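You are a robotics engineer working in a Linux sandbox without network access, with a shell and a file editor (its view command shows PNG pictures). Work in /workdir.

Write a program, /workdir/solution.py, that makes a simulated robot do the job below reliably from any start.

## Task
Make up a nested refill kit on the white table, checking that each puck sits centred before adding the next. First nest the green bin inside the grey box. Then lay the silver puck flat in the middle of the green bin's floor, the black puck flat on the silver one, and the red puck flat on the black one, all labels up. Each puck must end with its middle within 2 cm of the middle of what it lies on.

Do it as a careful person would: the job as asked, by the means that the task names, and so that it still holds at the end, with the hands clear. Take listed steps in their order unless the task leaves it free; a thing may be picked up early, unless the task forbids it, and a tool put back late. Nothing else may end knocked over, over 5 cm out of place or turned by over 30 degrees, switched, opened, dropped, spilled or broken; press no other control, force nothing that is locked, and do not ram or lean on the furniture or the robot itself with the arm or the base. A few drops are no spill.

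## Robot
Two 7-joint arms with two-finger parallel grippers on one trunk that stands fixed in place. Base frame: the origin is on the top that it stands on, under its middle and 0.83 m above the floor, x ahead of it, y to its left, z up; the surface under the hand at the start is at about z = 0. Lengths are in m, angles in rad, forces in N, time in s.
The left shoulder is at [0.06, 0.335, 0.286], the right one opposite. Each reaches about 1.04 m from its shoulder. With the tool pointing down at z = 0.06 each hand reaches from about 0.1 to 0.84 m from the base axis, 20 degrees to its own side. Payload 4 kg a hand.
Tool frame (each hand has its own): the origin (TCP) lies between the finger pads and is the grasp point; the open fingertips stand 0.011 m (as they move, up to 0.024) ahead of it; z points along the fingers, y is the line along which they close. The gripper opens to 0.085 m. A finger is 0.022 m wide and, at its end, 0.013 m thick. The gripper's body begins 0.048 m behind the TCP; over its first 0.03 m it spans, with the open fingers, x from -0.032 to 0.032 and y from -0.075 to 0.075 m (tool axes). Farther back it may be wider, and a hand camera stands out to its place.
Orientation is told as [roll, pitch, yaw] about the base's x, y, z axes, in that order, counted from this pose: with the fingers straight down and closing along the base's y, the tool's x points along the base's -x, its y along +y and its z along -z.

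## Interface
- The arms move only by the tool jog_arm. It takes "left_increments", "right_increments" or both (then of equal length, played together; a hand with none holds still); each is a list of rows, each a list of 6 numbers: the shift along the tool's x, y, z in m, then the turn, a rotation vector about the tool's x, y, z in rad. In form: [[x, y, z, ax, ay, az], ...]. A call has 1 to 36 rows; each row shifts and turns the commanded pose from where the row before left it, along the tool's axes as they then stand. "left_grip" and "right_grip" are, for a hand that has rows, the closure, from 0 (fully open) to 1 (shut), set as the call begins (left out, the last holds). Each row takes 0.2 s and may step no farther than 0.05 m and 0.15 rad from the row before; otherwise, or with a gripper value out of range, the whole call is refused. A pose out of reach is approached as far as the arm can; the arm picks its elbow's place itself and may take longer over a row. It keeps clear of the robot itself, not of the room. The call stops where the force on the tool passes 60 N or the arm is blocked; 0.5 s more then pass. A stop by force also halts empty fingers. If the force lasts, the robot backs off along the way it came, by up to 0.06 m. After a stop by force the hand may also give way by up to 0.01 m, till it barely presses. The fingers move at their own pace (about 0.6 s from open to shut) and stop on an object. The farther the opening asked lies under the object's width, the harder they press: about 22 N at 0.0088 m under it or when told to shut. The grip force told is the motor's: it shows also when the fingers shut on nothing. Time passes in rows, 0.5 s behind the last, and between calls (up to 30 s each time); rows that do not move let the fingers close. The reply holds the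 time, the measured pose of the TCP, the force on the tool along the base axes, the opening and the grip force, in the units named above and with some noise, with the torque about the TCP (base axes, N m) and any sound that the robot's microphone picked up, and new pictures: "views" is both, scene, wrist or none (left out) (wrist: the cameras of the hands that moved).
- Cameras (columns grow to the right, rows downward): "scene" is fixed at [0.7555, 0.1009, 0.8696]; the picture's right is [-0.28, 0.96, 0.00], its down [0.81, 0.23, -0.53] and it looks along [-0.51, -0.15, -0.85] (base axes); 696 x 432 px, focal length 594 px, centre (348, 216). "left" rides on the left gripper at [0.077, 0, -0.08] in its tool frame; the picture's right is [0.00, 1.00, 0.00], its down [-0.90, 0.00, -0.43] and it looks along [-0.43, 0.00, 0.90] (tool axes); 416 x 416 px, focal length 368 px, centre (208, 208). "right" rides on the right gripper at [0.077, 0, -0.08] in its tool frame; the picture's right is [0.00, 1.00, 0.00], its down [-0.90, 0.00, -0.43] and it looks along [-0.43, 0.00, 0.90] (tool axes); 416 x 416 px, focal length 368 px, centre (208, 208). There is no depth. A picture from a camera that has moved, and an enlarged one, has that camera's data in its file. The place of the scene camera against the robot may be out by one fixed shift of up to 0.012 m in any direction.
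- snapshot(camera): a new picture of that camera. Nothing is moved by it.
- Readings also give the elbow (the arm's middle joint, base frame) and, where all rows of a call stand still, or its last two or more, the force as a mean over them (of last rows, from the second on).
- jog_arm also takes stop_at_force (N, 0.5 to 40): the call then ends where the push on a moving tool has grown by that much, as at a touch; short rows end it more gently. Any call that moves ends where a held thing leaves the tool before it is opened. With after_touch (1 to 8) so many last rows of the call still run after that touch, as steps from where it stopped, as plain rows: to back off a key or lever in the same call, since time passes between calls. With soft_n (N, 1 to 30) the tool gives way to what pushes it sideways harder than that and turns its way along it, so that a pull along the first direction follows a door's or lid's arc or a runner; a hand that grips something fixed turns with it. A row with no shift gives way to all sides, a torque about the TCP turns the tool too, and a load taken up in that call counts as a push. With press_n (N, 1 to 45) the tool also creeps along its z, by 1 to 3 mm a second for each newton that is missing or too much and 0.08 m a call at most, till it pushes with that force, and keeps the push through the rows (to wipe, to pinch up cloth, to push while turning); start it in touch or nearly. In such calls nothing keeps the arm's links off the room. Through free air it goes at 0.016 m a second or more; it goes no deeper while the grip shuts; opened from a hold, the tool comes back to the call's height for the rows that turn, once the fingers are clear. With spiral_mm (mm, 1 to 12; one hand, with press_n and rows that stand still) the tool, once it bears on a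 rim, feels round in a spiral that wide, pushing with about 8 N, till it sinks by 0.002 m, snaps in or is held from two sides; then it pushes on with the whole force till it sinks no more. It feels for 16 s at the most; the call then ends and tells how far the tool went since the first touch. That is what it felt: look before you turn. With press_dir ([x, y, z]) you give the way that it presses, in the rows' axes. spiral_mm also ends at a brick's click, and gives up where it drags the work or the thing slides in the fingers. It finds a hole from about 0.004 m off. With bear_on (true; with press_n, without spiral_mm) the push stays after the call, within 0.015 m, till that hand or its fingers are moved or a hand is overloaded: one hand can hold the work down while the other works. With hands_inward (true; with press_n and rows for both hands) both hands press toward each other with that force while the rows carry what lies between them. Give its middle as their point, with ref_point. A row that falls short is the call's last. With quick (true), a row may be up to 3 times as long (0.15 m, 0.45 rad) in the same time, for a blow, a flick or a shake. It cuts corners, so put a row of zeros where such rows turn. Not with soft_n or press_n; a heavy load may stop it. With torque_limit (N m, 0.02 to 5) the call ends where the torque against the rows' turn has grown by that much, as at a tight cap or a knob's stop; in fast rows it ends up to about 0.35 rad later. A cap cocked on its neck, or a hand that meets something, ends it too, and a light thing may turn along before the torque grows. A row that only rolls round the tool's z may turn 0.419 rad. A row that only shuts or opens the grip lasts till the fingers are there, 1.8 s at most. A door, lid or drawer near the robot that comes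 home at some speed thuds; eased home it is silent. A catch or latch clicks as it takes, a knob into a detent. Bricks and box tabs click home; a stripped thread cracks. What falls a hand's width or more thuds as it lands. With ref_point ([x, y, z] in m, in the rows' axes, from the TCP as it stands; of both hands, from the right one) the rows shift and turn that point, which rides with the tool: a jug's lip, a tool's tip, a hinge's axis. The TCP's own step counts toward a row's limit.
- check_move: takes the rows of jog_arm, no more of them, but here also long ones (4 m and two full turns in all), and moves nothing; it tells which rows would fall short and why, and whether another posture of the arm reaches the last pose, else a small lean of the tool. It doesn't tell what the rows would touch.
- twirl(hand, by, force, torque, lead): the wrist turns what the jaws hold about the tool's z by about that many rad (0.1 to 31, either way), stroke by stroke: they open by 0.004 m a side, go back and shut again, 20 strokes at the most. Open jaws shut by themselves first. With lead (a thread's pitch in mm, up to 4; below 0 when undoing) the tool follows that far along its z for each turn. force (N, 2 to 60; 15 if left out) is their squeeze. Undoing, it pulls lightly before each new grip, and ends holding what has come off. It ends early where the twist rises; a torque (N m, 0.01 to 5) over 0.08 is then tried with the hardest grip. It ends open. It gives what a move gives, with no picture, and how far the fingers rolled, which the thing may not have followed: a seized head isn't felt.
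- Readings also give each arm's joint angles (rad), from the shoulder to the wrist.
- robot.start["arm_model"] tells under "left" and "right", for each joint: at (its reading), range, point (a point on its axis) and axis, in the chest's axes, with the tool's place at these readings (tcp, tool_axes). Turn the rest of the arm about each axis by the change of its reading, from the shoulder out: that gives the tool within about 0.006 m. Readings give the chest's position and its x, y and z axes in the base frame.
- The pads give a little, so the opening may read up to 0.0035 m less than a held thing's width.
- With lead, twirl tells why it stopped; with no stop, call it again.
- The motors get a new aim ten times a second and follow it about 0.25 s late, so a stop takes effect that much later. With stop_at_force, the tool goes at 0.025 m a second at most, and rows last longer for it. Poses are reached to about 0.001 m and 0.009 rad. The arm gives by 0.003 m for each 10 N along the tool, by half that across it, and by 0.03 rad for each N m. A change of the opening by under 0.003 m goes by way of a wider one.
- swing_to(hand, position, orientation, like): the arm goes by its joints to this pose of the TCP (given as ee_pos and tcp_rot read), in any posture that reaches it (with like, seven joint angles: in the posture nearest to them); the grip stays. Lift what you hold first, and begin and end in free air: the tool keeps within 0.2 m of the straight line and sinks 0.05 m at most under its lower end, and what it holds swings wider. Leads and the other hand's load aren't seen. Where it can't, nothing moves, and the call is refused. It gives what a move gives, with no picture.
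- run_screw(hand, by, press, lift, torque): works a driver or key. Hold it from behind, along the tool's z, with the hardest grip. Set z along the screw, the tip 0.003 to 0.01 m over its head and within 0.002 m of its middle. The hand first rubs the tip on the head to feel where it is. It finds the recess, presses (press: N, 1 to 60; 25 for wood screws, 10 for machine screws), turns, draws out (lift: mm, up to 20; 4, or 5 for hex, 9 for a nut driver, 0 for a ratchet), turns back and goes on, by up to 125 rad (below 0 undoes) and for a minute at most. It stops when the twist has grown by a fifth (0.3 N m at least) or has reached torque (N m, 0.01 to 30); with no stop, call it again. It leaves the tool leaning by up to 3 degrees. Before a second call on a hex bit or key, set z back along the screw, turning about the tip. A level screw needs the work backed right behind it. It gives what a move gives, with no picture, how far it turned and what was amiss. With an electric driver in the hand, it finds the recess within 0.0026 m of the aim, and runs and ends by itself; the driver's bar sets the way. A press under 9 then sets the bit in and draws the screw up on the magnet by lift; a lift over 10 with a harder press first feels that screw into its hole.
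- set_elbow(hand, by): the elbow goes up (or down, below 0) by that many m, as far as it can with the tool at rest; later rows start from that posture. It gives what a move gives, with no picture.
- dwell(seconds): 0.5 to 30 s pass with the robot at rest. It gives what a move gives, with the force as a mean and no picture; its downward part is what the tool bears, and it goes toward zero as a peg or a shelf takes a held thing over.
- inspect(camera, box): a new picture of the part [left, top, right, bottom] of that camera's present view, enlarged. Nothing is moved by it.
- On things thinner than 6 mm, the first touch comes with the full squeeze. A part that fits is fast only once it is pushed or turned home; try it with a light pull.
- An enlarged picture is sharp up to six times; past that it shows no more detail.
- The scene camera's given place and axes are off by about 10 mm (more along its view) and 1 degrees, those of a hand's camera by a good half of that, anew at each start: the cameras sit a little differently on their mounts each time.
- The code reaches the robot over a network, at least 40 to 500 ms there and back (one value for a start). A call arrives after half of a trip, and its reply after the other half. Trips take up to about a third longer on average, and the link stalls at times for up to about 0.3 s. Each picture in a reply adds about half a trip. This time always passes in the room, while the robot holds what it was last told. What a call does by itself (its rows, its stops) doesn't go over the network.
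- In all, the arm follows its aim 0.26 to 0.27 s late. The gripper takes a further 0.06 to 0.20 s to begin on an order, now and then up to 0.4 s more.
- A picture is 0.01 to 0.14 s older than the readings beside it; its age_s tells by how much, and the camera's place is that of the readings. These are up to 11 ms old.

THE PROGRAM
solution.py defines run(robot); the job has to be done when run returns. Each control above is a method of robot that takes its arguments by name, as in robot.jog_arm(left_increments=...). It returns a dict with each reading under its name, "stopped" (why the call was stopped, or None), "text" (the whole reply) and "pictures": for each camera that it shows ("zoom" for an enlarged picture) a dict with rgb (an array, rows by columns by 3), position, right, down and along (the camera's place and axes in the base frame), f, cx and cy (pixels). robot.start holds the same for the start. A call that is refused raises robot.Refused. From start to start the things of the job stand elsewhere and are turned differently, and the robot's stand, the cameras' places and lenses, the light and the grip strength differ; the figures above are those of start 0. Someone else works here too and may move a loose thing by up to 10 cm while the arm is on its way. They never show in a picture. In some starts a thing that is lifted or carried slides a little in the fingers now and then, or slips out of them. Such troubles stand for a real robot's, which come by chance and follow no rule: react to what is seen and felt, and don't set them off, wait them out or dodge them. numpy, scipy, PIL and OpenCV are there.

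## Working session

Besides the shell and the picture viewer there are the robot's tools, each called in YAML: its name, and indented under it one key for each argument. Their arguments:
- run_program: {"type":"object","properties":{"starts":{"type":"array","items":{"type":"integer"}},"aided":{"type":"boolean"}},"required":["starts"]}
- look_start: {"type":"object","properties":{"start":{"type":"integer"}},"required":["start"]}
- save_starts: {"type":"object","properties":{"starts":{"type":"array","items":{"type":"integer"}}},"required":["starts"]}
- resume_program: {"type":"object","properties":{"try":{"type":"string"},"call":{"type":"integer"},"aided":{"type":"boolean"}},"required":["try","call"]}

Start 0 reads:
t: 0.0
left_ee_pos: [0.4413, 0.1297, 0.317]
left_tcp_rot: [0.0, 0.0, 0.0]
left_contact_force: [0.5, 1.1, 0.5]
left_wrist_torque: [0.0, -0.01, 0.01]
left_width: 0.0854
left_grip_force: 0.1
left_joint angles: [0.075, 0.351, -0.581, 1.459, 0.194, 1.389, 2.478]
left_elbow: [0.2024, 0.3248, 0.6824]
right_ee_pos: [0.4308, -0.1606, 0.2803]
right_tcp_rot: [0.0, 0.0, 0.0]
right_contact_force: [-0.5, -0.1, 0.4]
right_wrist_torque: [-0.01, -0.05, 0.01]
right_width: 0.0852
right_grip_force: 0.0
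right_joint angles: [-0.134, 0.363, -0.778, 1.616, 0.264, 1.272, 2.452]
right_elbow: [0.203, -0.3568, 0.6816]
chest position: [-0.0, -0.0, 0.2858]
chest axes: [[1.0, -0.0002, 0.0], [0.0002, 1.0, 0.0], [0.0, 0.0, 1.0]]
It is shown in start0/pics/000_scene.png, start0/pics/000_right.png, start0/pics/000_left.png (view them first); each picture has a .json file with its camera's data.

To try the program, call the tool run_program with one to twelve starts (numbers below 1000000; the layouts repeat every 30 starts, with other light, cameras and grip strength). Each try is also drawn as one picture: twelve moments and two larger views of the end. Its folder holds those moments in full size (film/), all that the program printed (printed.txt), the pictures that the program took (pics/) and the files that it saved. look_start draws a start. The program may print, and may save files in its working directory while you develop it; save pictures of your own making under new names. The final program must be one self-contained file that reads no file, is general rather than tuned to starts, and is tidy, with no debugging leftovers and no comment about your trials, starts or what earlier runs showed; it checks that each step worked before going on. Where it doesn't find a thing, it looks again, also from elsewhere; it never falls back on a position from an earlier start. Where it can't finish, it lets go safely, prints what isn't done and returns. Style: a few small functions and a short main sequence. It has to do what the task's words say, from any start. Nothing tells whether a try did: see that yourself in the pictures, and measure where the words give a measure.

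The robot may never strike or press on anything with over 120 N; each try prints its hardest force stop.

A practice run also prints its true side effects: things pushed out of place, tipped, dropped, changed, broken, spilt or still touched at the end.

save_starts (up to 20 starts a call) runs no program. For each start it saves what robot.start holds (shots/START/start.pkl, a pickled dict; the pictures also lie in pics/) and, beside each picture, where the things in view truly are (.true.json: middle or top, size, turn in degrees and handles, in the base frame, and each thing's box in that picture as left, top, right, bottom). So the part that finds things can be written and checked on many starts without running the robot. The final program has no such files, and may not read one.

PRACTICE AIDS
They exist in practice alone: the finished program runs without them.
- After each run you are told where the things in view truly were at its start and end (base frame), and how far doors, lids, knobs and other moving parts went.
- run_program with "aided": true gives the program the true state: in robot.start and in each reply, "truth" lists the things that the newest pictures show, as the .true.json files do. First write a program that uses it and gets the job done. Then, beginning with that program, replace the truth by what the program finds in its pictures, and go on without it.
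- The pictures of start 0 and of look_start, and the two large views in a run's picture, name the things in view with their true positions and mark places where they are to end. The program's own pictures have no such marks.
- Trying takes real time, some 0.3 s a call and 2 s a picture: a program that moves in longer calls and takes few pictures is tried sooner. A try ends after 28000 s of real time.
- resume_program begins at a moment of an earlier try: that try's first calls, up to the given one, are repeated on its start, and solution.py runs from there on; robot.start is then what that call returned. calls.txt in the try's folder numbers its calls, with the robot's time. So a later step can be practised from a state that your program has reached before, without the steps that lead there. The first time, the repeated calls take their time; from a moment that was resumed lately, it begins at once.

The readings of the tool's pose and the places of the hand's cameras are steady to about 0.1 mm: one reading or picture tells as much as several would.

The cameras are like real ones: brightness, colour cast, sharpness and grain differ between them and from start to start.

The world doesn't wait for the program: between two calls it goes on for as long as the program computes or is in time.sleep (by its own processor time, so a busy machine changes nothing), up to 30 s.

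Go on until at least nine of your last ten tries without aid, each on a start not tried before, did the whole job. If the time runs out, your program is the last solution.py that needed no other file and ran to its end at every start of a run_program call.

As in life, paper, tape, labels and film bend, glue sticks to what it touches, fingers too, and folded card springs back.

```bash
cd /workdir; ls -laR . | head -50; cat start0/pics/*.json; nproc; python3 -c "import cv2, scipy, numpy; print(cv2.__version__, scipy.__version__, numpy.__version__)"
```

```text
.:
total 16
drwxr-xr-x  4 agent agent 4096 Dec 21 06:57 .
drwxr-xr-x 22 root  root  4096 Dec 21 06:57 ..
drwxr-xr-x  2 agent agent 4096 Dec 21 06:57 pics
drwxr-xr-x  3 agent agent 4096 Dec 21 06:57 start0

./pics:
total 8
drwxr-xr-x 2 agent agent 4096 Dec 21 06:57 .
drwxr-xr-x 4 agent agent 4096 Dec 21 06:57 ..

./start0:
total 12
drwxr-xr-x 3 agent agent 4096 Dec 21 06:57 .
drwxr-xr-x 4 agent agent 4096 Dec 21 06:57 ..
drwxr-xr-x 2 agent agent 4096 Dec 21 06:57 pics

./start0/pics:
total 756
drwxr-xr-x 2 agent agent   4096 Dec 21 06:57 .
drwxr-xr-x 3 agent agent   4096 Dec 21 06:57 ..
-rw-r--r-- 1 agent agent    196 Jan  1  1970 000_left.json
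-rw-r--r-- 1 agent agent 184128 Jan  1  1970 000_left.png
-rw-r--r-- 1 agent agent    195 Jan  1  1970 000_right.json
-rw-r--r-- 1 agent agent 174235 Jan  1  1970 000_right.png
-rw-r--r-- 1 agent agent    198 Jan  1  1970 000_scene.json
-rw-r--r-- 1 agent agent 390879 Jan  1  1970 000_scene.png
{"position": [0.3642, 0.1298, 0.3968], "right": [-0.0017, 1.0, -0.0005], "down": [0.9022, 0.0018, 0.4313], "along": [0.4313, 0.0004, -0.9022], "f": 367.9, "cx": 208.0, "cy": 208.0, "age_s": 0.101}{"position": [0.3541, -0.1603, 0.3603], "right": [-0.0017, 1.0, -0.0008], "down": [0.902, 0.0019, 0.4316], "along": [0.4316, 0.0001, -0.902], "f": 367.9, "cx": 208.0, "cy": 208.0, "age_s": 0.115}{"position": [0.7555, 0.1009, 0.8696], "right": [-0.2774, 0.9608, 0.0], "down": [0.8121, 0.2345, -0.5343], "along": [-0.5133, -0.1482, -0.8453], "f": 593.5, "cx": 348.0, "cy": 216.0, "age_s": 0.105}2
4.12.0 1.16.1 2.3.5
```

View /workdir/start0/pics/000_scene.png

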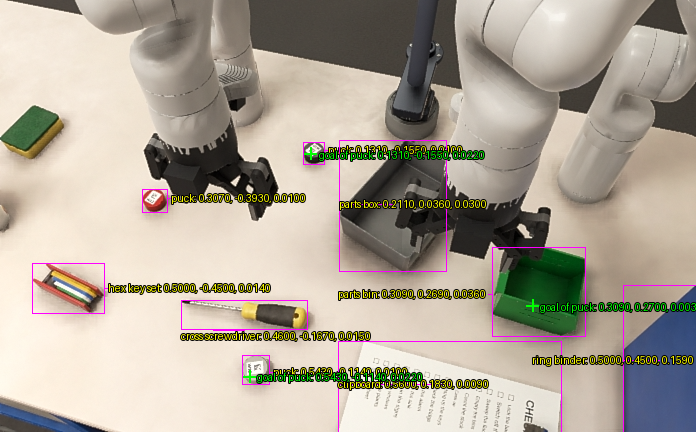

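View /workdir/start0/pics/000_left.png

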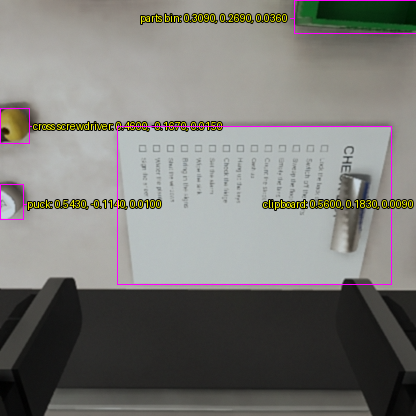

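View /workdir/start0/pics/000_right.png

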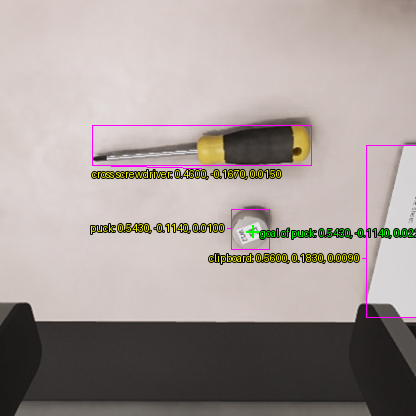

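save_starts:
  starts: [0,1,2,3,4,5,6,7,8,9,10,11,12,13,14,15,16,17,18,19]

```text
shots/0: start.pkl, pics/000_scene.true.json, pics/000_right.true.json, pics/000_left.true.json
shots/1: start.pkl, pics/000_scene.true.json, pics/000_right.true.json, pics/000_left.true.json
shots/2: start.pkl, pics/000_scene.true.json, pics/000_right.true.json, pics/000_left.true.json
shots/3: start.pkl, pics/000_scene.true.json, pics/000_right.true.json, pics/000_left.true.json
shots/4: start.pkl, pics/000_scene.true.json, pics/000_right.true.json, pics/000_left.true.json
shots/5: start.pkl, pics/000_scene.true.json, pics/000_right.true.json, pics/000_left.true.json
shots/6: start.pkl, pics/000_scene.true.json, pics/000_right.true.json, pics/000_left.true.json
shots/7: start.pkl, pics/000_scene.true.json, pics/000_right.true.json, pics/000_left.true.json
shots/8: start.pkl, pics/000_scene.true.json, pics/000_right.true.json, pics/000_left.true.json
shots/9: start.pkl, pics/000_scene.true.json, pics/000_right.true.json, pics/000_left.true.json
shots/10: start.pkl, pics/000_scene.true.json, pics/000_right.true.json, pics/000_left.true.json
shots/11: start.pkl, pics/000_scene.true.json, pics/000_right.true.json, pics/000_left.true.json
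shots/12: start.pkl, pics/000_scene.true.json, pics/000_right.true.json, pics/000_left.true.json
shots/13: start.pkl, pics/000_scene.true.json, pics/000_right.true.json, pics/000_left.true.json
shots/14: start.pkl, pics/000_scene.true.json, pics/000_right.true.json, pics/000_left.true.json
shots/15: start.pkl, pics/000_scene.true.json, pics/000_right.true.json, pics/000_left.true.json
shots/16: start.pkl, pics/000_scene.true.json, pics/000_right.true.json, pics/000_left.true.json
shots/17: start.pkl, pics/000_scene.true.json, pics/000_right.true.json, pics/000_left.true.json
shots/18: start.pkl, pics/000_scene.true.json, pics/000_right.true.json, pics/000_left.true.json
shots/19: start.pkl, pics/000_scene.true.json, pics/000_right.true.json, pics/000_left.true.json
```

```bash
cd /workdir; ls shots/0 shots/0/pics; cat shots/0/pics/000_scene.true.json; python3 -c "
import pickle
d=pickle.load(open('shots/0/start.pkl','rb'))
for k,v in d.items():
    if k=='pictures':
        for c,p in v.items(): print(c,{a:(b if a!='rgb' else b.shape) for a,b in p.items()})
    else: print(k,':',v)
"
```

```text
shots/0:
pics
start.pkl

shots/0/pics:
000_left.json
000_left.png
000_left.true.json
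000_right.json
000_right.png
000_right.true.json
000_scene.json
000_scene.png
000_scene.true.json
{"time_s": 0.0, "things": [{"name": "parts bin", "centre": [0.309, 0.269, 0.036], "size": [0.13, 0.103, 0.072], "yaw": -94.0, "tilt": 0, "foot_top_z": [0.0, 0.072], "box": [492, 247, 585, 336]}, {"name": "puck", "centre": [0.543, -0.114, 0.01], "size": [0.038, 0.038, 0.019], "yaw": 23.0, "tilt": 0, "foot_top_z": [0.0, 0.019], "box": [242, 355, 269, 384]}, {"name": "first green parts bin", "top": [0.309, 0.27, 0.003], "size": [0.092, 0.092], "yaw": -94.0}, {"name": "puck", "centre": [0.131, -0.155, 0.01], "size": [0.038, 0.038, 0.019], "yaw": -118.0, "tilt": 0, "foot_top_z": [0.0, 0.019], "box": [303, 142, 324, 164]}, {"name": "puck", "centre": [0.307, -0.393, 0.01], "size": [0.038, 0.038, 0.019], "yaw": 77.0, "tilt": 0, "foot_top_z": [0.0, 0.019], "box": [142, 189, 167, 212]}, {"name": "cross screwdriver", "centre": [0.46, -0.167, 0.015], "size": [0.204, 0.034, 0.031], "yaw": -84.0, "tilt": 0, "foot_top_z": [0.0, 0.031], "handles": [[0.454, -0.111, 0.015]], "box": [181, 300, 307, 329]}, {"name": "clipboard", "centre": [0.56, 0.183, 0.009], "size": [0.2, 0.28, 0.018], "yaw": 0.0, "tilt": 0, "foot_top_z": [0.0, 0.018], "box": [338, 341, 561, 432]}, {"name": "ring binder", "centre": [0.5, 0.45, 0.159], "size": [0.078, 0.285, 0.318], "yaw": -90.0, "tilt": 0, "foot_top_z": [0.0, 0.318], "box": [623, 285, 696, 432]}, {"name": "parts box", "centre": [0.211, 0.036, 0.03], "size": [0.14, 0.2, 0.06], "yaw": -111.0, "tilt": 0, "foot_top_z": [0.0, 0.06], "box": [339, 140, 446, 271]}, {"name": "hex key set", "centre": [0.5, -0.45, 0.014], "size": [0.105, 0.036, 0.028], "yaw": -100.0, "tilt": 0, "foot_top_z": [0.0, 0.028], "box": [32, 263, 104, 313]}]}stopped : None
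text : t: 0.0
left_ee_pos: [0.4413, 0.1297, 0.317]
left_tcp_rot: [0.0, 0.0, 0.0]
left_contact_force: [0.5, 1.1, 0.5]
left_wrist_torque: [0.0, -0.01, 0.01]
left_width: 0.0854
left_grip_force: 0.1
left_joint angles: [0.075, 0.351, -0.581, 1.459, 0.194, 1.389, 2.478]
left_elbow: [0.2024, 0.3248, 0.6824]
right_ee_pos: [0.4308, -0.1606, 0.2803]
right_tcp_rot: [0.0, 0.0, 0.0]
right_contact_force: [-0.5, -0.1, 0.4]
right_wrist_torque: [-0.01, -0.05, 0.01]
right_width: 0.0852
right_grip_force: 0.0
right_joint angles: [-0.134, 0.363, -0.778, 1.616, 0.264, 1.272, 2.452]
right_elbow: [0.203, -0.3568, 0.6816]
chest position: [-0.0, -0.0, 0.2858]
chest axes: [[1.0, -0.0002, 0.0], [0.0002, 1.0, 0.0], [0.0, 0.0, 1.0]]
t : 0.0
left_ee_pos : [0.4413, 0.1297, 0.317]
left_tcp_rot : [0.0, 0.0, 0.0]
left_contact_force : [0.5, 1.1, 0.5]
left_wrist_torque : [0.0, -0.01, 0.01]
left_width : 0.0854
left_grip_force : 0.1
left_joint angles : [0.075, 0.351, -0.581, 1.459, 0.194, 1.389, 2.478]
left_elbow : [0.2024, 0.3248, 0.6824]
right_ee_pos : [0.4308, -0.1606, 0.2803]
right_tcp_rot : [0.0, 0.0, 0.0]
right_contact_force : [-0.5, -0.1, 0.4]
right_wrist_torque : [-0.01, -0.05, 0.01]
right_width : 0.0852
right_grip_force : 0.0
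right_joint angles : [-0.134, 0.363, -0.778, 1.616, 0.264, 1.272, 2.452]
right_elbow : [0.203, -0.3568, 0.6816]
chest position : [-0.0, -0.0, 0.2858]
chest axes : [[1.0, -0.0002, 0.0], [0.0002, 1.0, 0.0], [0.0, 0.0, 1.0]]
scene {'position': array([0.7555, 0.1009, 0.8696]), 'right': array([-0.2774,  0.9608,  0.    ]), 'down': array([ 0.8121,  0.2345, -0.5343]), 'along': array([-0.5133, -0.1482, -0.8453]), 'f': 593.5, 'cx': 348.0, 'cy': 216.0, 'age_s': 0.105, 'rgb': (432, 696, 3)}
right {'position': array([ 0.3541, -0.1603,  0.3603]), 'right': array([-1.7e-03,  1.0e+00, -8.0e-04]), 'down': array([0.902 , 0.0019, 0.4316]), 'along': array([ 4.316e-01,  1.000e-04, -9.020e-01]), 'f': 367.9, 'cx': 208.0, 'cy': 208.0, 'age_s': 0.115, 'rgb': (416, 416, 3)}
left {'position': array([0.3642, 0.1298, 0.3968]), 'right': array([-1.7e-03,  1.0e+00, -5.0e-04]), 'down': array([0.9022, 0.0018, 0.4313]), 'along': array([ 4.313e-01,  4.000e-04, -9.022e-01]), 'f': 367.9, 'cx': 208.0, 'cy': 208.0, 'age_s': 0.101, 'rgb': (416, 416, 3)}
arm_model : {'left': {'at': [0.07557, 0.35116, -0.58189, 1.45875, 0.19338, 1.38928, 2.47767], 'range': [[-3.05433, 3.05433], [-2.19911, 2.19911], [-3.05433, 3.05433], [0.03491, 2.53073], [-3.05433, 3.05433], [-2.04204, 2.04204], [-3.05433, 3.05433]], 'point': [[0.06, 0.33, -0.1283], [0.0604, 0.3354, 0.0], [0.1331, 0.3363, 0.1976], [0.2015, 0.3257, 0.3963], [0.3593, 0.1943, 0.3599], [0.4412, 0.1299, 0.3407], [0.4411, 0.1298, 0.1733]], 'axis': [[0.0, 0.0, -1.0], [0.0754, 0.9972, 0.0], [0.343, -0.0259, 0.939], [0.5776, 0.7941, -0.1891], [0.7745, -0.6063, -0.1806], [0.6164, 0.7874, -0.0001], [-0.0001, -0.0001, -1.0]], 'slides': [False, False, False, False, False, False, False], 'tcp': [0.4411, 0.1298, 0.0312], 'tool_axes': [[-1.0, 0.0002, 0.0001], [0.0002, 1.0, -0.0001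], [-0.0001, -0.0001, -1.0]]}, 'right': {'at': [-0.13509, 0.36233, -0.77789, 1.616, 0.26337, 1.27182, 2.45289], 'range': [[-3.05433, 3.05433], [-2.19911, 2.19911], [-3.05433, 3.05433], [0.03491, 2.53073], [-3.05433, 3.05433], [-2.04204, 2.04204], [-3.05433, 3.05433]], 'point': [[0.06, -0.33, -0.1283], [0.0593, -0.3353, 0.0], [0.1323, -0.3517, 0.1968], [0.2026, -0.3567, 0.3951], [0.3529, -0.225, 0.3353], [0.431, -0.1606, 0.3041], [0.4309, -0.1605, 0.1366]], 'axis': [[0.0, 0.0, 1.0], [0.1347, 0.9909, 0.0], [-0.3512, 0.0478, -0.9351], [-0.5543, 0.7943, 0.2487], [-0.7379, -0.6072, 0.2945], [-0.6354, 0.7722, -0.0001], [-0.0001, 0.0001, 1.0]], 'slides': [False, False, False, False, False, False, False], 'tcp': [0.4309, -0.1605, -0.0054], 'tool_axes': [[-1.0, 0.0002, -0.0001], [0.0002, 1.0, -0.0001], [0.0001, -0.0001, -1.0]]}}
```

save_starts:
  starts: [20,21,22,23,24,25,26,27,28,29]

```text
shots/20: start.pkl, pics/000_scene.true.json, pics/000_right.true.json, pics/000_left.true.json
shots/21: start.pkl, pics/000_scene.true.json, pics/000_right.true.json, pics/000_left.true.json
shots/22: start.pkl, pics/000_scene.true.json, pics/000_right.true.json, pics/000_left.true.json
shots/23: start.pkl, pics/000_scene.true.json, pics/000_right.true.json, pics/000_left.true.json
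shots/24: start.pkl, pics/000_scene.true.json, pics/000_right.true.json, pics/000_left.true.json
shots/25: start.pkl, pics/000_scene.true.json, pics/000_right.true.json, pics/000_left.true.json
shots/26: start.pkl, pics/000_scene.true.json, pics/000_right.true.json, pics/000_left.true.json
shots/27: start.pkl, pics/000_scene.true.json, pics/000_right.true.json, pics/000_left.true.json
shots/28: start.pkl, pics/000_scene.true.json, pics/000_right.true.json, pics/000_left.true.json
shots/29: start.pkl, pics/000_scene.true.json, pics/000_right.true.json, pics/000_left.true.json
```

```bash
cd /workdir; mkdir -p dev; cat > dev/sheet.py <<'E'
import pickle,sys,json,numpy as np,cv2
from PIL import Image
def sheet(ids,out):
    ims=[]
    for s in ids:
        d=pickle.load(open(f'shots/{s}/start.pkl','rb'))
        im=np.ascontiguousarray(d['pictures']['scene']['rgb']).copy()
        cv2.putText(im,str(s),(5,25),0,0.9,(255,0,0),2)
        ims.append(im)
    rows=[np.hstack(ims[i:i+2]) for i in range(0,len(ims),2)]
    Image.fromarray(np.vstack(rows)).save(out)
for k in range(5): sheet(range(k*6,k*6+6),f'dev/sheet{k}.png')
E
python3 dev/sheet.py
python3 - <<'E'
import json,pickle
for s in range(30):
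    th={}
    for c in ['scene','left','right']:
        for t in json.load(open(f'/workdir/shots/{s}/pics/000_{c}.true.json'))['things']:
            th[(t['name'],tuple(t.get('centre',t.get('top'))))]=t
    d=pickle.load(open(f'/workdir/shots/{s}/start.pkl','rb'))
    print('---',s,d['left_ee_pos'],d['right_ee_pos'],d['chest position'],d['pictures']['scene']['position'],d['pictures']['scene']['f'])
    for k,t in th.items():
        if 'p' in k[0] and ('puck' in k[0] or 'parts' in k[0]): print('   ',k,t['size'],t['yaw'],t.get('tilt'))
    print('    others',[(k[0],k[1][:2],t['size'][-1]) for k,t in th.items() if not('puck' in k[0] or 'parts' in k[0])])
E
```

```text
--- 0 [0.4413, 0.1297, 0.317] [0.4308, -0.1606, 0.2803] [-0.0, -0.0, 0.2858] [0.7555 0.1009 0.8696] 593.5
    ('parts bin', (0.309, 0.269, 0.036)) [0.13, 0.103, 0.072] -94.0 0
    ('puck', (0.543, -0.114, 0.01)) [0.038, 0.038, 0.019] 23.0 0
    ('first green parts bin', (0.309, 0.27, 0.003)) [0.092, 0.092] -94.0 None
    ('puck', (0.131, -0.155, 0.01)) [0.038, 0.038, 0.019] -118.0 0
    ('puck', (0.307, -0.393, 0.01)) [0.038, 0.038, 0.019] 77.0 0
    ('parts box', (0.211, 0.036, 0.03)) [0.14, 0.2, 0.06] -111.0 0
    others [('cross screwdriver', (0.46, -0.167), 0.031), ('clipboard', (0.56, 0.183), 0.018), ('ring binder', (0.5, 0.45), 0.318), ('hex key set', (0.5, -0.45), 0.028)]
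--- 1 [0.4151, 0.1977, 0.3252] [0.4111, -0.2065, 0.2925] [0.0, -0.0001, 0.2858] [0.6874 0.269  0.8441] 577.4
    ('parts bin', (0.286, 0.316, 0.036)) [0.13, 0.103, 0.072] 31.0 0
    ('puck', (0.375, -0.238, 0.01)) [0.038, 0.038, 0.019] -23.0 0
    ('first green parts bin', (0.285, 0.316, 0.003)) [0.092, 0.092] 31.0 None
    ('puck', (-0.001, -0.11, 0.01)) [0.038, 0.038, 0.019] 178.0 0
    ('puck', (0.308, -0.264, 0.01)) [0.038, 0.038, 0.019] 179.0 0
    ('parts box', (0.213, -0.001, 0.03)) [0.14, 0.2, 0.06] 163.0 0
    others [('spare box', (0.213, -0.001), 0.186), ('cross screwdriver', (0.445, -0.25), 0.031), ('ring binder', (0.55, 0.4), 0.318), ('clipboard', (0.545, 0.1), 0.018), ('hex key set', (0.55, -0.5), 0.028)]
--- 2 [0.3732, 0.2685, 0.3765] [0.3622, -0.1008, 0.378] [-0.0001, 0.0001, 0.2859] [-0.3084  0.6135  0.6116] 537.4
    ('parts bin', (0.302, 0.422, 0.036)) [0.13, 0.103, 0.072] -178.0 0
    ('puck', (0.443, -0.068, 0.01)) [0.038, 0.038, 0.019] -18.0 0
    ('first green parts bin', (0.303, 0.422, 0.003)) [0.092, 0.092] -178.0 None
    ('puck', (0.153, 0.016, 0.01)) [0.038, 0.038, 0.019] 72.0 0
    ('puck', (0.302, -0.266, 0.01)) [0.038, 0.038, 0.019] 126.0 0
    ('parts box', (0.224, -0.111, 0.03)) [0.14, 0.2, 0.06] 80.0 0
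    others [('spare box', (0.224, -0.111), 0.186), ('ring binder', (0.55, 0.5), 0.318), ('cross screwdriver', (0.51, -0.201), 0.031)]
--- 3 [0.4486, 0.4933, 0.337] [0.376, -0.0132, 0.3711] [-0.0001, -0.0, 0.2857] [0.9065 0.4326 0.6554] 563.2
    ('parts bin', (0.38, 0.382, 0.036)) [0.13, 0.103, 0.072] -6.0 0
    ('puck', (0.261, -0.024, 0.01)) [0.038, 0.038, 0.019] 15.0 0
    ('first green parts bin', (0.379, 0.382, 0.003)) [0.092, 0.092] -6.0 None
    ('puck', (0.119, -0.042, 0.01)) [0.038, 0.038, 0.019] 127.0 0
    ('puck', (0.147, -0.205, 0.01)) [0.038, 0.038, 0.019] 165.0 0
    ('parts box', (0.268, 0.126, 0.03)) [0.14, 0.2, 0.06] -72.0 0
    others [('spare box', (0.268, 0.126), 0.186), ('ring binder', (0.55, 0.5), 0.318), ('cross screwdriver', (0.51, -0.076), 0.031), ('clipboard', (0.61, 0.274), 0.018)]
--- 4 [0.4107, 0.2066, 0.2854] [0.3699, -0.0665, 0.3812] [0.0001, -0.0001, 0.2858] [ 0.8244 -0.1633  0.6852] 593.5
    ('parts bin', (0.307, 0.276, 0.036)) [0.13, 0.103, 0.072] 59.0 0
    ('puck', (0.341, -0.134, 0.01)) [0.038, 0.038, 0.019] -4.0 0
    ('first green parts bin', (0.306, 0.276, 0.003)) [0.092, 0.092] 59.0 None
    ('puck', (0.119, -0.055, 0.01)) [0.038, 0.038, 0.019] 139.0 0
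    ('puck', (0.289, -0.303, 0.01)) [0.038, 0.038, 0.019] 63.0 0
    ('parts box', (0.182, 0.089, 0.03)) [0.14, 0.2, 0.06] -99.0 0
    others [('spare box', (0.182, 0.089), 0.186), ('ring binder', (0.5, 0.45), 0.318), ('clipboard', (0.56, 0.215), 0.018), ('cross screwdriver', (0.46, -0.135), 0.031)]
--- 5 [0.4419, 0.3167, 0.3726] [0.3657, -0.0879, 0.3314] [0.0001, -0.0001, 0.286] [ 0.9316 -0.7014  0.79  ] 593.5
    ('parts bin', (0.232, 0.393, 0.036)) [0.13, 0.103, 0.072] -74.0 0
    ('puck', (0.378, -0.062, 0.01)) [0.038, 0.038, 0.019] -171.0 0
    ('puck', (0.074, -0.112, 0.01)) [0.038, 0.038, 0.019] 45.0 0
    ('puck', (0.204, -0.233, 0.01)) [0.038, 0.038, 0.019] -2.0 0
    ('parts box', (0.223, -0.015, 0.03)) [0.14, 0.2, 0.06] -84.0 0
    others [('spare box', (0.223, -0.015), 0.186), ('ring binder', (0.55, 0.4), 0.318), ('cross screwdriver', (0.51, -0.303), 0.031), ('clipboard', (0.61, 0.047), 0.018)]
--- 6 [0.4914, 0.2326, 0.2804] [0.4281, -0.168, 0.3009] [-0.0001, -0.0002, 0.2858] [ 0.3391 -0.6309  0.6156] 463.2
    ('parts bin', (0.237, 0.277, 0.036)) [0.13, 0.103, 0.072] 116.0 0
    ('puck', (0.446, -0.106, 0.01)) [0.038, 0.038, 0.019] -146.0 0
    ('first green parts bin', (0.238, 0.277, 0.003)) [0.092, 0.092] 116.0 None
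    ('puck', (0.119, -0.066, 0.01)) [0.038, 0.038, 0.019] 3.0 0
    ('puck', (0.41, -0.202, 0.01)) [0.038, 0.038, 0.019] -122.0 0
    ('parts box', (0.284, 0.009, 0.03)) [0.14, 0.2, 0.06] -4.0 0
    others [('spare box', (0.284, 0.009), 0.186), ('ring binder', (0.55, 0.45), 0.318), ('cross screwdriver', (0.51, -0.258), 0.031), ('clipboard', (0.61, 0.092), 0.018), ('hex key set', (0.55, -0.45), 0.028)]
--- 7 [0.4577, 0.0446, 0.381] [0.3831, -0.2546, 0.3501] [-0.0, -0.0001, 0.2857] [ 0.8718 -0.2013  0.6124] 550.8
    ('parts bin', (0.248, 0.129, 0.036)) [0.13, 0.103, 0.072] 114.0 0
    ('puck', (0.331, -0.267, 0.01)) [0.038, 0.038, 0.019] 18.0 0
    ('first green parts bin', (0.248, 0.128, 0.003)) [0.092, 0.092] 114.0 None
    ('puck', (0.105, -0.044, 0.01)) [0.038, 0.038, 0.019] -34.0 0
    ('puck', (0.271, -0.292, 0.01)) [0.038, 0.038, 0.019] -98.0 0
    ('parts box', (0.332, -0.074, 0.03)) [0.14, 0.2, 0.06] -92.0 0
    others [('spare box', (0.332, -0.074), 0.186), ('cross screwdriver', (0.46, -0.273), 0.031), ('clipboard', (0.56, 0.077), 0.018), ('hex key set', (0.5, -0.45), 0.028)]
--- 8 [0.4355, 0.1477, 0.2933] [0.4975, -0.2184, 0.2992] [-0.0, -0.0001, 0.2858] [0.4587 0.7347 0.6085] 559.6
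    ('parts bin', (0.187, 0.314, 0.036)) [0.13, 0.103, 0.072] -93.0 0
    ('puck', (0.209, -0.239, 0.01)) [0.038, 0.038, 0.019] 91.0 0
    ('first green parts bin', (0.187, 0.315, 0.003)) [0.092, 0.092] -93.0 None
    ('puck', (0.093, -0.173, 0.01)) [0.038, 0.038, 0.019] 127.0 0
    ('puck', (0.188, -0.308, 0.01)) [0.038, 0.038, 0.019] -6.0 0
    ('parts box', (0.218, 0.019, 0.03)) [0.14, 0.2, 0.06] -23.0 0
    others [('spare box', (0.218, 0.019), 0.186), ('clipboard', (0.462, 0.2), 0.018), ('cross screwdriver', (0.362, -0.15), 0.031), ('hex key set', (0.55, -0.4), 0.028), ('ring binder', (0.55, 0.5), 0.318)]
--- 9 [0.4455, 0.3111, 0.3811] [0.4363, -0.1451, 0.2851] [0.0001, -0.0002, 0.2856] [0.8852 0.0152 0.7336] 579.6
    ('parts bin', (0.258, 0.294, 0.036)) [0.13, 0.103, 0.072] 9.0 0
    ('puck', (0.428, -0.155, 0.01)) [0.038, 0.038, 0.019] -161.0 0
    ('puck', (0.13, -0.026, 0.01)) [0.038, 0.038, 0.019] 129.0 0
    ('puck', (0.201, -0.337, 0.01)) [0.038, 0.038, 0.019] 103.0 0
    ('parts box', (0.343, 0.113, 0.03)) [0.14, 0.2, 0.06] -78.0 0
    others [('spare box', (0.343, 0.113), 0.186), ('ring binder', (0.55, 0.4), 0.318), ('cross screwdriver', (0.51, -0.152), 0.031), ('clipboard', (0.61, 0.198), 0.018)]
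--- 10 [0.425, 0.1754, 0.3184] [0.4696, -0.2739, 0.2784] [0.0, -0.0, 0.2858] [-0.1938  0.4606  0.7919] 461.3
    ('parts bin', (0.104, 0.176, 0.036)) [0.13, 0.103, 0.072] -18.0 0
    ('puck', (0.591, -0.119, 0.01)) [0.038, 0.038, 0.019] 38.0 0
    ('first green parts bin', (0.103, 0.176, 0.003)) [0.092, 0.092] -18.0 None
    ('puck', (0.142, 0.017, 0.01)) [0.038, 0.038, 0.019] 111.0 0
    ('puck', (0.374, -0.404, 0.01)) [0.038, 0.038, 0.019] -121.0 0
    ('parts box', (0.383, -0.014, 0.03)) [0.14, 0.2, 0.06] -9.0 0Traceback (most recent call last):
  File "<stdin>", line 11, in <module>
KeyError: 'size'
```

```bash
cd /workdir; python3 - <<'E'
import json,pickle
names=set()
for s in range(10,30):
    th={}
    for c in ['scene','left','right']:
        for t in json.load(open(f'/workdir/shots/{s}/pics/000_{c}.true.json'))['things']:
            th[(t['name'],tuple(t.get('centre',t.get('top',[0,0,0]))))]=t
    d=pickle.load(open(f'/workdir/shots/{s}/start.pkl','rb'))
    print('---',s,d['left_ee_pos'],d['right_ee_pos'],d['pictures']['scene']['position'],d['pictures']['scene']['f'])
    print('   ',[(k[0],k[1][:2],t.get('yaw'),t.get('tilt')) for k,t in th.items() if k[0] in('puck','parts bin','parts box')])
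    print('    others',[(k[0],k[1][:2]) for k,t in th.items() if not('puck' in k[0] or 'parts' in k[0])])
    for k,t in th.items():
        if k[0] not in names: names.add(k[0]); print('NEW',t)
E
```

```text
--- 10 [0.425, 0.1754, 0.3184] [0.4696, -0.2739, 0.2784] [-0.1938  0.4606  0.7919] 461.3
    [('parts bin', (0.104, 0.176), -18.0, 0), ('puck', (0.591, -0.119), 38.0, 0), ('puck', (0.142, 0.017), 111.0, 0), ('puck', (0.374, -0.404), -121.0, 0), ('parts box', (0.383, -0.014), -9.0, 0)]
    others [('spare box', (0.383, -0.014)), ('cross screwdriver', (0.51, -0.214)), ('ring binder', (0.55, 0.4)), ('hex key set', (0.55, -0.5)), ('clipboard', (0.61, 0.136)), ('spray bottle trigger', (0.47, -0.683))]
NEW {'name': 'parts bin', 'centre': [0.104, 0.176, 0.036], 'size': [0.13, 0.103, 0.072], 'yaw': -18.0, 'tilt': 0, 'foot_top_z': [0.0, 0.072]}
NEW {'name': 'spare box', 'top': [0.383, -0.014, 0.004], 'size': [0.126, 0.186], 'yaw': -9.0}
NEW {'name': 'puck', 'centre': [0.591, -0.119, 0.01], 'size': [0.038, 0.038, 0.019], 'yaw': 38.0, 'tilt': 0, 'foot_top_z': [0.0, 0.019], 'box': [325, 208, 364, 245]}
NEW {'name': 'first green parts bin', 'top': [0.103, 0.176, 0.003], 'size': [0.092, 0.092], 'yaw': -18.0}
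NEW {'name': 'cross screwdriver', 'centre': [0.51, -0.214, 0.015], 'size': [0.204, 0.034, 0.031], 'yaw': -84.0, 'tilt': 0, 'foot_top_z': [0.0, 0.031], 'handles': [[0.504, -0.158, 0.015]], 'box': [166, 134, 370, 172]}
NEW {'name': 'ring binder', 'centre': [0.55, 0.4, 0.159], 'size': [0.078, 0.285, 0.318], 'yaw': -90.0, 'tilt': 0, 'foot_top_z': [0.0, 0.318]}
NEW {'name': 'hex key set', 'centre': [0.55, -0.5, 0.014], 'size': [0.105, 0.036, 0.028], 'yaw': -100.0, 'tilt': 0, 'foot_top_z': [0.0, 0.028], 'box': [0, 178, 49, 225]}
NEW {'name': 'parts box', 'centre': [0.383, -0.014, 0.03], 'size': [0.14, 0.2, 0.06], 'yaw': -9.0, 'tilt': 0, 'foot_top_z': [0.0, 0.06], 'box': [369, 0, 416, 94]}
NEW {'name': 'clipboard', 'centre': [0.61, 0.136, 0.009], 'size': [0.2, 0.28, 0.018], 'yaw': 0.0, 'tilt': 0, 'foot_top_z': [0.0, 0.018], 'box': [406, 275, 416, 309]}
NEW {'name': 'spray bottle trigger', 'centre': [0.47, -0.683, 0.225], 'handles': [[0.47, -0.677, 0.22]], 'moves': 'turns', 'axis': [-1.0, 0.0, 0.0], 'pivot': [0.47, -0.688, 0.248], 'now': -0.0, 'shut_open': [0.0, 20.0]}
--- 11 [0.0671, 0.6801, 0.3297] [0.3758, 0.0142, 0.2718] [1.1658 0.7102 0.8438] 593.5
    [('parts bin', (0.282, 0.713), 3.0, 0), ('puck', (0.49, 0.319), 70.0, 0), ('puck', (0.027, 0.445), -125.0, 0), ('puck', (0.043, 0.224), 153.0, 0), ('parts box', (0.229, 0.521), -72.0, 0)]
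    others [('spare box', (0.229, 0.521)), ('spray bottle trigger', (0.47, -0.183)), ('spray bottle', (0.47, -0.22)), ('hex key set', (0.55, 0.0)), ('cross screwdriver', (0.412, 0.25)), ('sponge', (0.28, -0.23))]
NEW {'name': 'spray bottle', 'centre': [0.47, -0.22, 0.135], 'size': [0.111, 0.058, 0.27], 'yaw': -90.0, 'tilt': 0, 'foot_top_z': [0.0, 0.27], 'box': [0, 187, 27, 252]}
NEW {'name': 'sponge', 'centre': [0.28, -0.23, 0.016], 'corners': [[0.329, -0.208, 0.003], [0.241, -0.193, 0.003], [0.231, -0.252, 0.017], [0.319, -0.267, 0.029]], 'top_z': 0.032}
--- 12 [0.4043, 0.2191, 0.3337] [0.4451, -0.116, 0.325] [0.2805 0.8786 0.6609] 446.9
    [('parts bin', (0.217, 0.437), -115.0, 0), ('puck', (0.348, -0.202), 119.0, 0), ('puck', (0.104, -0.065), -42.0, 0), ('puck', (0.215, -0.394), 114.0, 0), ('parts box', (0.266, 0.032), -9.0, 0)]
    others [('spare box', (0.266, 0.032)), ('ring binder', (0.5, 0.4)), ('cross screwdriver', (0.46, -0.208)), ('clipboard', (0.56, 0.142))]
--- 13 [0.4588, 0.2911, 0.2981] [0.3565, -0.1198, 0.3646] [-0.1136 -0.3309  0.8425] 433.8
    [('parts bin', (0.218, 0.331), 30.0, 0), ('puck', (0.294, -0.18), 118.0, 0), ('puck', (0.109, -0.089), 96.0, 0), ('puck', (0.209, -0.202), -157.0, 0), ('parts box', (0.327, -0.001), -158.0, 0)]
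    others [('spare box', (0.327, -0.001)), ('ring binder', (0.55, 0.5)), ('clipboard', (0.61, 0.142)), ('cross screwdriver', (0.51, -0.208))]
--- 14 [0.3707, 0.4635, 0.3372] [0.3761, 0.0114, 0.2779] [ 0.7314 -0.4435  0.585 ] 556.8
    [('parts bin', (0.244, 0.406), -164.0, 0), ('puck', (0.421, 0.01), -58.0, 0), ('puck', (0.088, 0.074), 54.0, 0), ('puck', (0.301, -0.121), 11.0, 0), ('parts box', (0.376, 0.19), 50.0, 0)]
    others [('spare box', (0.376, 0.19)), ('ring binder', (0.55, 0.5)), ('cross screwdriver', (0.51, -0.098)), ('clipboard', (0.61, 0.252))]
--- 15 [0.5168, 0.3596, 0.308] [0.4529, -0.0801, 0.3608] [ 0.8038 -0.0065  0.8801] 542.1
    [('parts bin', (0.328, 0.325), -26.0, 0), ('puck', (0.408, -0.089), 136.0, 0), ('puck', (0.261, -0.129), 47.0, 0), ('puck', (0.291, -0.363), -123.0, 0)]
    others [('spare box', (0.167, 0.098)), ('ring binder', (0.55, 0.5)), ('clipboard', (0.66, 0.2)), ('cross screwdriver', (0.56, -0.15))]
--- 16 [0.451, 0.3035, 0.3812] [0.4472, -0.1067, 0.3257] [ 1.3491 -0.0223  1.323 ] 593.5
    [('parts bin', (0.313, 0.241), -30.0, 0), ('puck', (0.417, -0.094), 129.0, 0), ('puck', (0.139, -0.001), 178.0, 0), ('puck', (0.176, -0.28), -82.0, 0)]
    others [('spare box', (0.141, 0.146)), ('ring binder', (0.55, 0.4)), ('cross screwdriver', (0.51, -0.172)), ('clipboard', (0.61, 0.178))]
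--- 17 [0.3436, 0.1532, 0.3714] [0.4341, -0.1512, 0.3417] [0.8846 0.0583 0.7787] 593.5
    [('parts bin', (0.249, 0.352), -76.0, 0), ('puck', (0.382, -0.011), -16.0, 0), ('puck', (0.109, -0.038), 179.0, 0), ('puck', (0.246, -0.367), 118.0, 0), ('parts box', (0.249, -0.103), 166.0, 0)]
    others [('spare box', (0.249, -0.103)), ('cross screwdriver', (0.46, -0.084)), ('hex key set', (0.5, -0.4)), ('ring binder', (0.5, 0.5)), ('clipboard', (0.56, 0.266))]
--- 18 [0.4935, 0.4468, 0.3382] [0.4523, -0.0833, 0.3472] [0.7964 0.1121 0.9632] 520.1
    [('parts bin', (0.28, 0.433), -35.0, 0), ('puck', (0.4, -0.084), 27.0, 0), ('puck', (0.107, 0.003), 125.0, 0), ('puck', (0.358, -0.394), 60.0, 0), ('parts box', (0.322, 0.088), -76.0, 0)]
    others [('spare box', (0.322, 0.088)), ('ring binder', (0.55, 0.4)), ('cross screwdriver', (0.51, -0.19)), ('clipboard', (0.61, 0.16))]
--- 19 [0.4823, 0.2511, 0.3394] [0.4494, -0.0974, 0.2932] [ 0.4453 -0.6572  0.6861] 413.8
    [('parts bin', (0.246, 0.39), 115.0, 0), ('puck', (0.325, -0.258), 81.0, 0), ('puck', (0.205, -0.065), 111.0, 0), ('puck', (0.297, -0.324), -76.0, 0), ('parts box', (0.283, 0.096), -131.0, 0)]
    others [('spare box', (0.283, 0.096)), ('ring binder', (0.55, 0.45)), ('cross screwdriver', (0.51, -0.122)), ('clipboard', (0.61, 0.228))]
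--- 20 [0.4215, 0.1836, 0.3285] [0.4336, -0.1534, 0.2745] [ 0.9509 -0.1692  0.6935] 561.0
    [('parts bin', (0.193, 0.276), 75.0, 0), ('puck', (0.351, -0.126), 112.0, 0), ('puck', (0.182, -0.164), -86.0, 0), ('puck', (0.289, -0.474), -146.0, 0), ('parts box', (0.382, 0.07), -93.0, 0)]
    others [('spare box', (0.382, 0.07)), ('cross screwdriver', (0.51, -0.205)), ('ring binder', (0.55, 0.4)), ('clipboard', (0.61, 0.145))]
--- 21 [0.4412, 0.3167, 0.2946] [0.4531, -0.0777, 0.3787] [0.672  0.0132 0.8462] 452.5
    [('parts bin', (0.287, 0.27), 171.0, 0), ('puck', (0.438, -0.092), 35.0, 0), ('puck', (0.343, 0.075), 95.0, 0), ('puck', (0.37, -0.2), 42.0, 0)]
    others [('spare box', (0.174, -0.002)), ('ring binder', (0.55, 0.45)), ('clipboard', (0.653, 0.15)), ('cross screwdriver', (0.553, -0.2))]
--- 22 [0.3876, 0.248, 0.3743] [0.4328, -0.1555, 0.3046] [0.9018 0.2233 0.6282] 593.5
    [('parts bin', (0.277, 0.306), 26.0, 0), ('puck', (0.419, -0.169), -146.0, 0), ('puck', (0.175, -0.112), -12.0, 0), ('puck', (0.338, -0.208), -31.0, 0), ('parts box', (0.293, 0.012), -79.0, 0)]
    others [('spare box', (0.293, 0.012)), ('cross screwdriver', (0.559, -0.2)), ('ring binder', (0.55, 0.45))]
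--- 23 [0.4343, 0.1509, 0.3136] [0.4686, -0.2749, 0.3259] [ 1.0879 -0.0704  1.1043] 593.5
    [('parts bin', (0.301, 0.335), 0.0, 0), ('puck', (0.403, -0.207), -147.0, 0), ('puck', (0.294, -0.393), -134.0, 0), ('puck', (0.385, -0.416), 52.0, 0), ('parts box', (0.169, 0.065), -153.0, 0)]
    others [('spare box', (0.169, 0.065)), ('ring binder', (0.55, 0.4)), ('cross screwdriver', (0.51, -0.195)), ('clipboard', (0.61, 0.155)), ('hex key set', (0.55, -0.5)), ('spray bottle trigger', (0.47, -0.683))]
--- 24 [0.0676, 0.68, 0.366] [0.3753, 0.0253, 0.2914] [0.7389 0.9688 0.6724] 593.5
    [('parts bin', (0.185, 0.724), -29.0, 0), ('puck', (0.43, 0.467), -97.0, 0), ('puck', (0.182, 0.28), 74.0, 0), ('puck', (0.279, 0.168), -52.0, 0), ('parts box', (0.2, 0.479), -88.0, 0)]
    others [('spare box', (0.2, 0.479)), ('spray bottle trigger', (0.47, -0.183)), ('hex key set', (0.55, 0.0)), ('spray bottle', (0.47, -0.22)), ('cross screwdriver', (0.472, 0.25)), ('sponge', (0.28, -0.23))]
--- 25 [0.4821, 0.2506, 0.3007] [0.4489, -0.0991, 0.2946] [ 0.4306 -0.5586  0.6833] 436.1
    [('parts bin', (0.213, 0.303), -7.0, 0), ('puck', (0.442, -0.16), 57.0, 0), ('puck', (0.2, -0.068), -67.0, 0), ('puck', (0.346, -0.221), 90.0, 0), ('parts box', (0.355, 0.025), 175.0, 0)]
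    others [('spare box', (0.355, 0.025)), ('cross screwdriver', (0.51, -0.101)), ('ring binder', (0.55, 0.5)), ('clipboard', (0.61, 0.249))]
--- 26 [0.3636, 0.5238, 0.3811] [0.3761, -0.0007, 0.3334] [ 0.4559 -0.5854  0.6902] 588.6
    [('parts bin', (0.267, 0.332), 82.0, 0), ('puck', (0.262, -0.039), -142.0, 0), ('puck', (0.051, 0.094), -89.0, 0), ('puck', (0.203, -0.166), 71.0, 0), ('parts box', (0.202, 0.114), -92.0, 0)]
    others [('spare box', (0.202, 0.114)), ('ring binder', (0.5, 0.5)), ('cross screwdriver', (0.352, -0.15)), ('clipboard', (0.452, 0.2))]
--- 27 [0.366, 0.0872, 0.3335] [0.4273, -0.1699, 0.3505] [-0.251   0.6855  1.0873] 593.5
    [('parts bin', (0.363, 0.282), -96.0, 0), ('puck', (0.533, -0.243), 142.0, 0), ('puck', (0.121, -0.239), -68.0, 0), ('puck', (0.255, -0.3), 132.0, 0), ('parts box', (0.198, 0.036), 13.0, 0)]
    others [('spare box', (0.198, 0.036)), ('cross screwdriver', (0.446, -0.2)), ('clipboard', (0.546, 0.15)), ('ring binder', (0.55, 0.45))]
--- 28 [0.0671, 0.6801, 0.381] [0.3758, 0.0211, 0.3603] [0.8083 0.3727 0.973 ] 508.2
    [('parts bin', (0.168, 0.569), 72.0, 0), ('puck', (0.394, 0.002), -121.0, 0), ('puck', (0.257, 0.142), 146.0, 0), ('puck', (0.315, -0.238), -47.0, 0)]
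    others [('spare box', (0.226, 0.313)), ('cross screwdriver', (0.51, 0.033))]
--- 29 [0.4172, 0.3488, 0.3812] [0.3762, -0.0098, 0.3295] [ 0.7816 -0.5162  0.8086] 512.0
    [('parts bin', (0.306, 0.491), -65.0, 0), ('puck', (0.443, -0.119), 164.0, 0), ('puck', (0.032, -0.087), -95.0, 0), ('puck', (0.306, -0.416), -86.0, 0), ('parts box', (0.31, 0.216), -166.0, 0)]
    others [('spare box', (0.31, 0.216)), ('ring binder', (0.55, 0.45)), ('cross screwdriver', (0.51, -0.137)), ('clipboard', (0.61, 0.213))]
```

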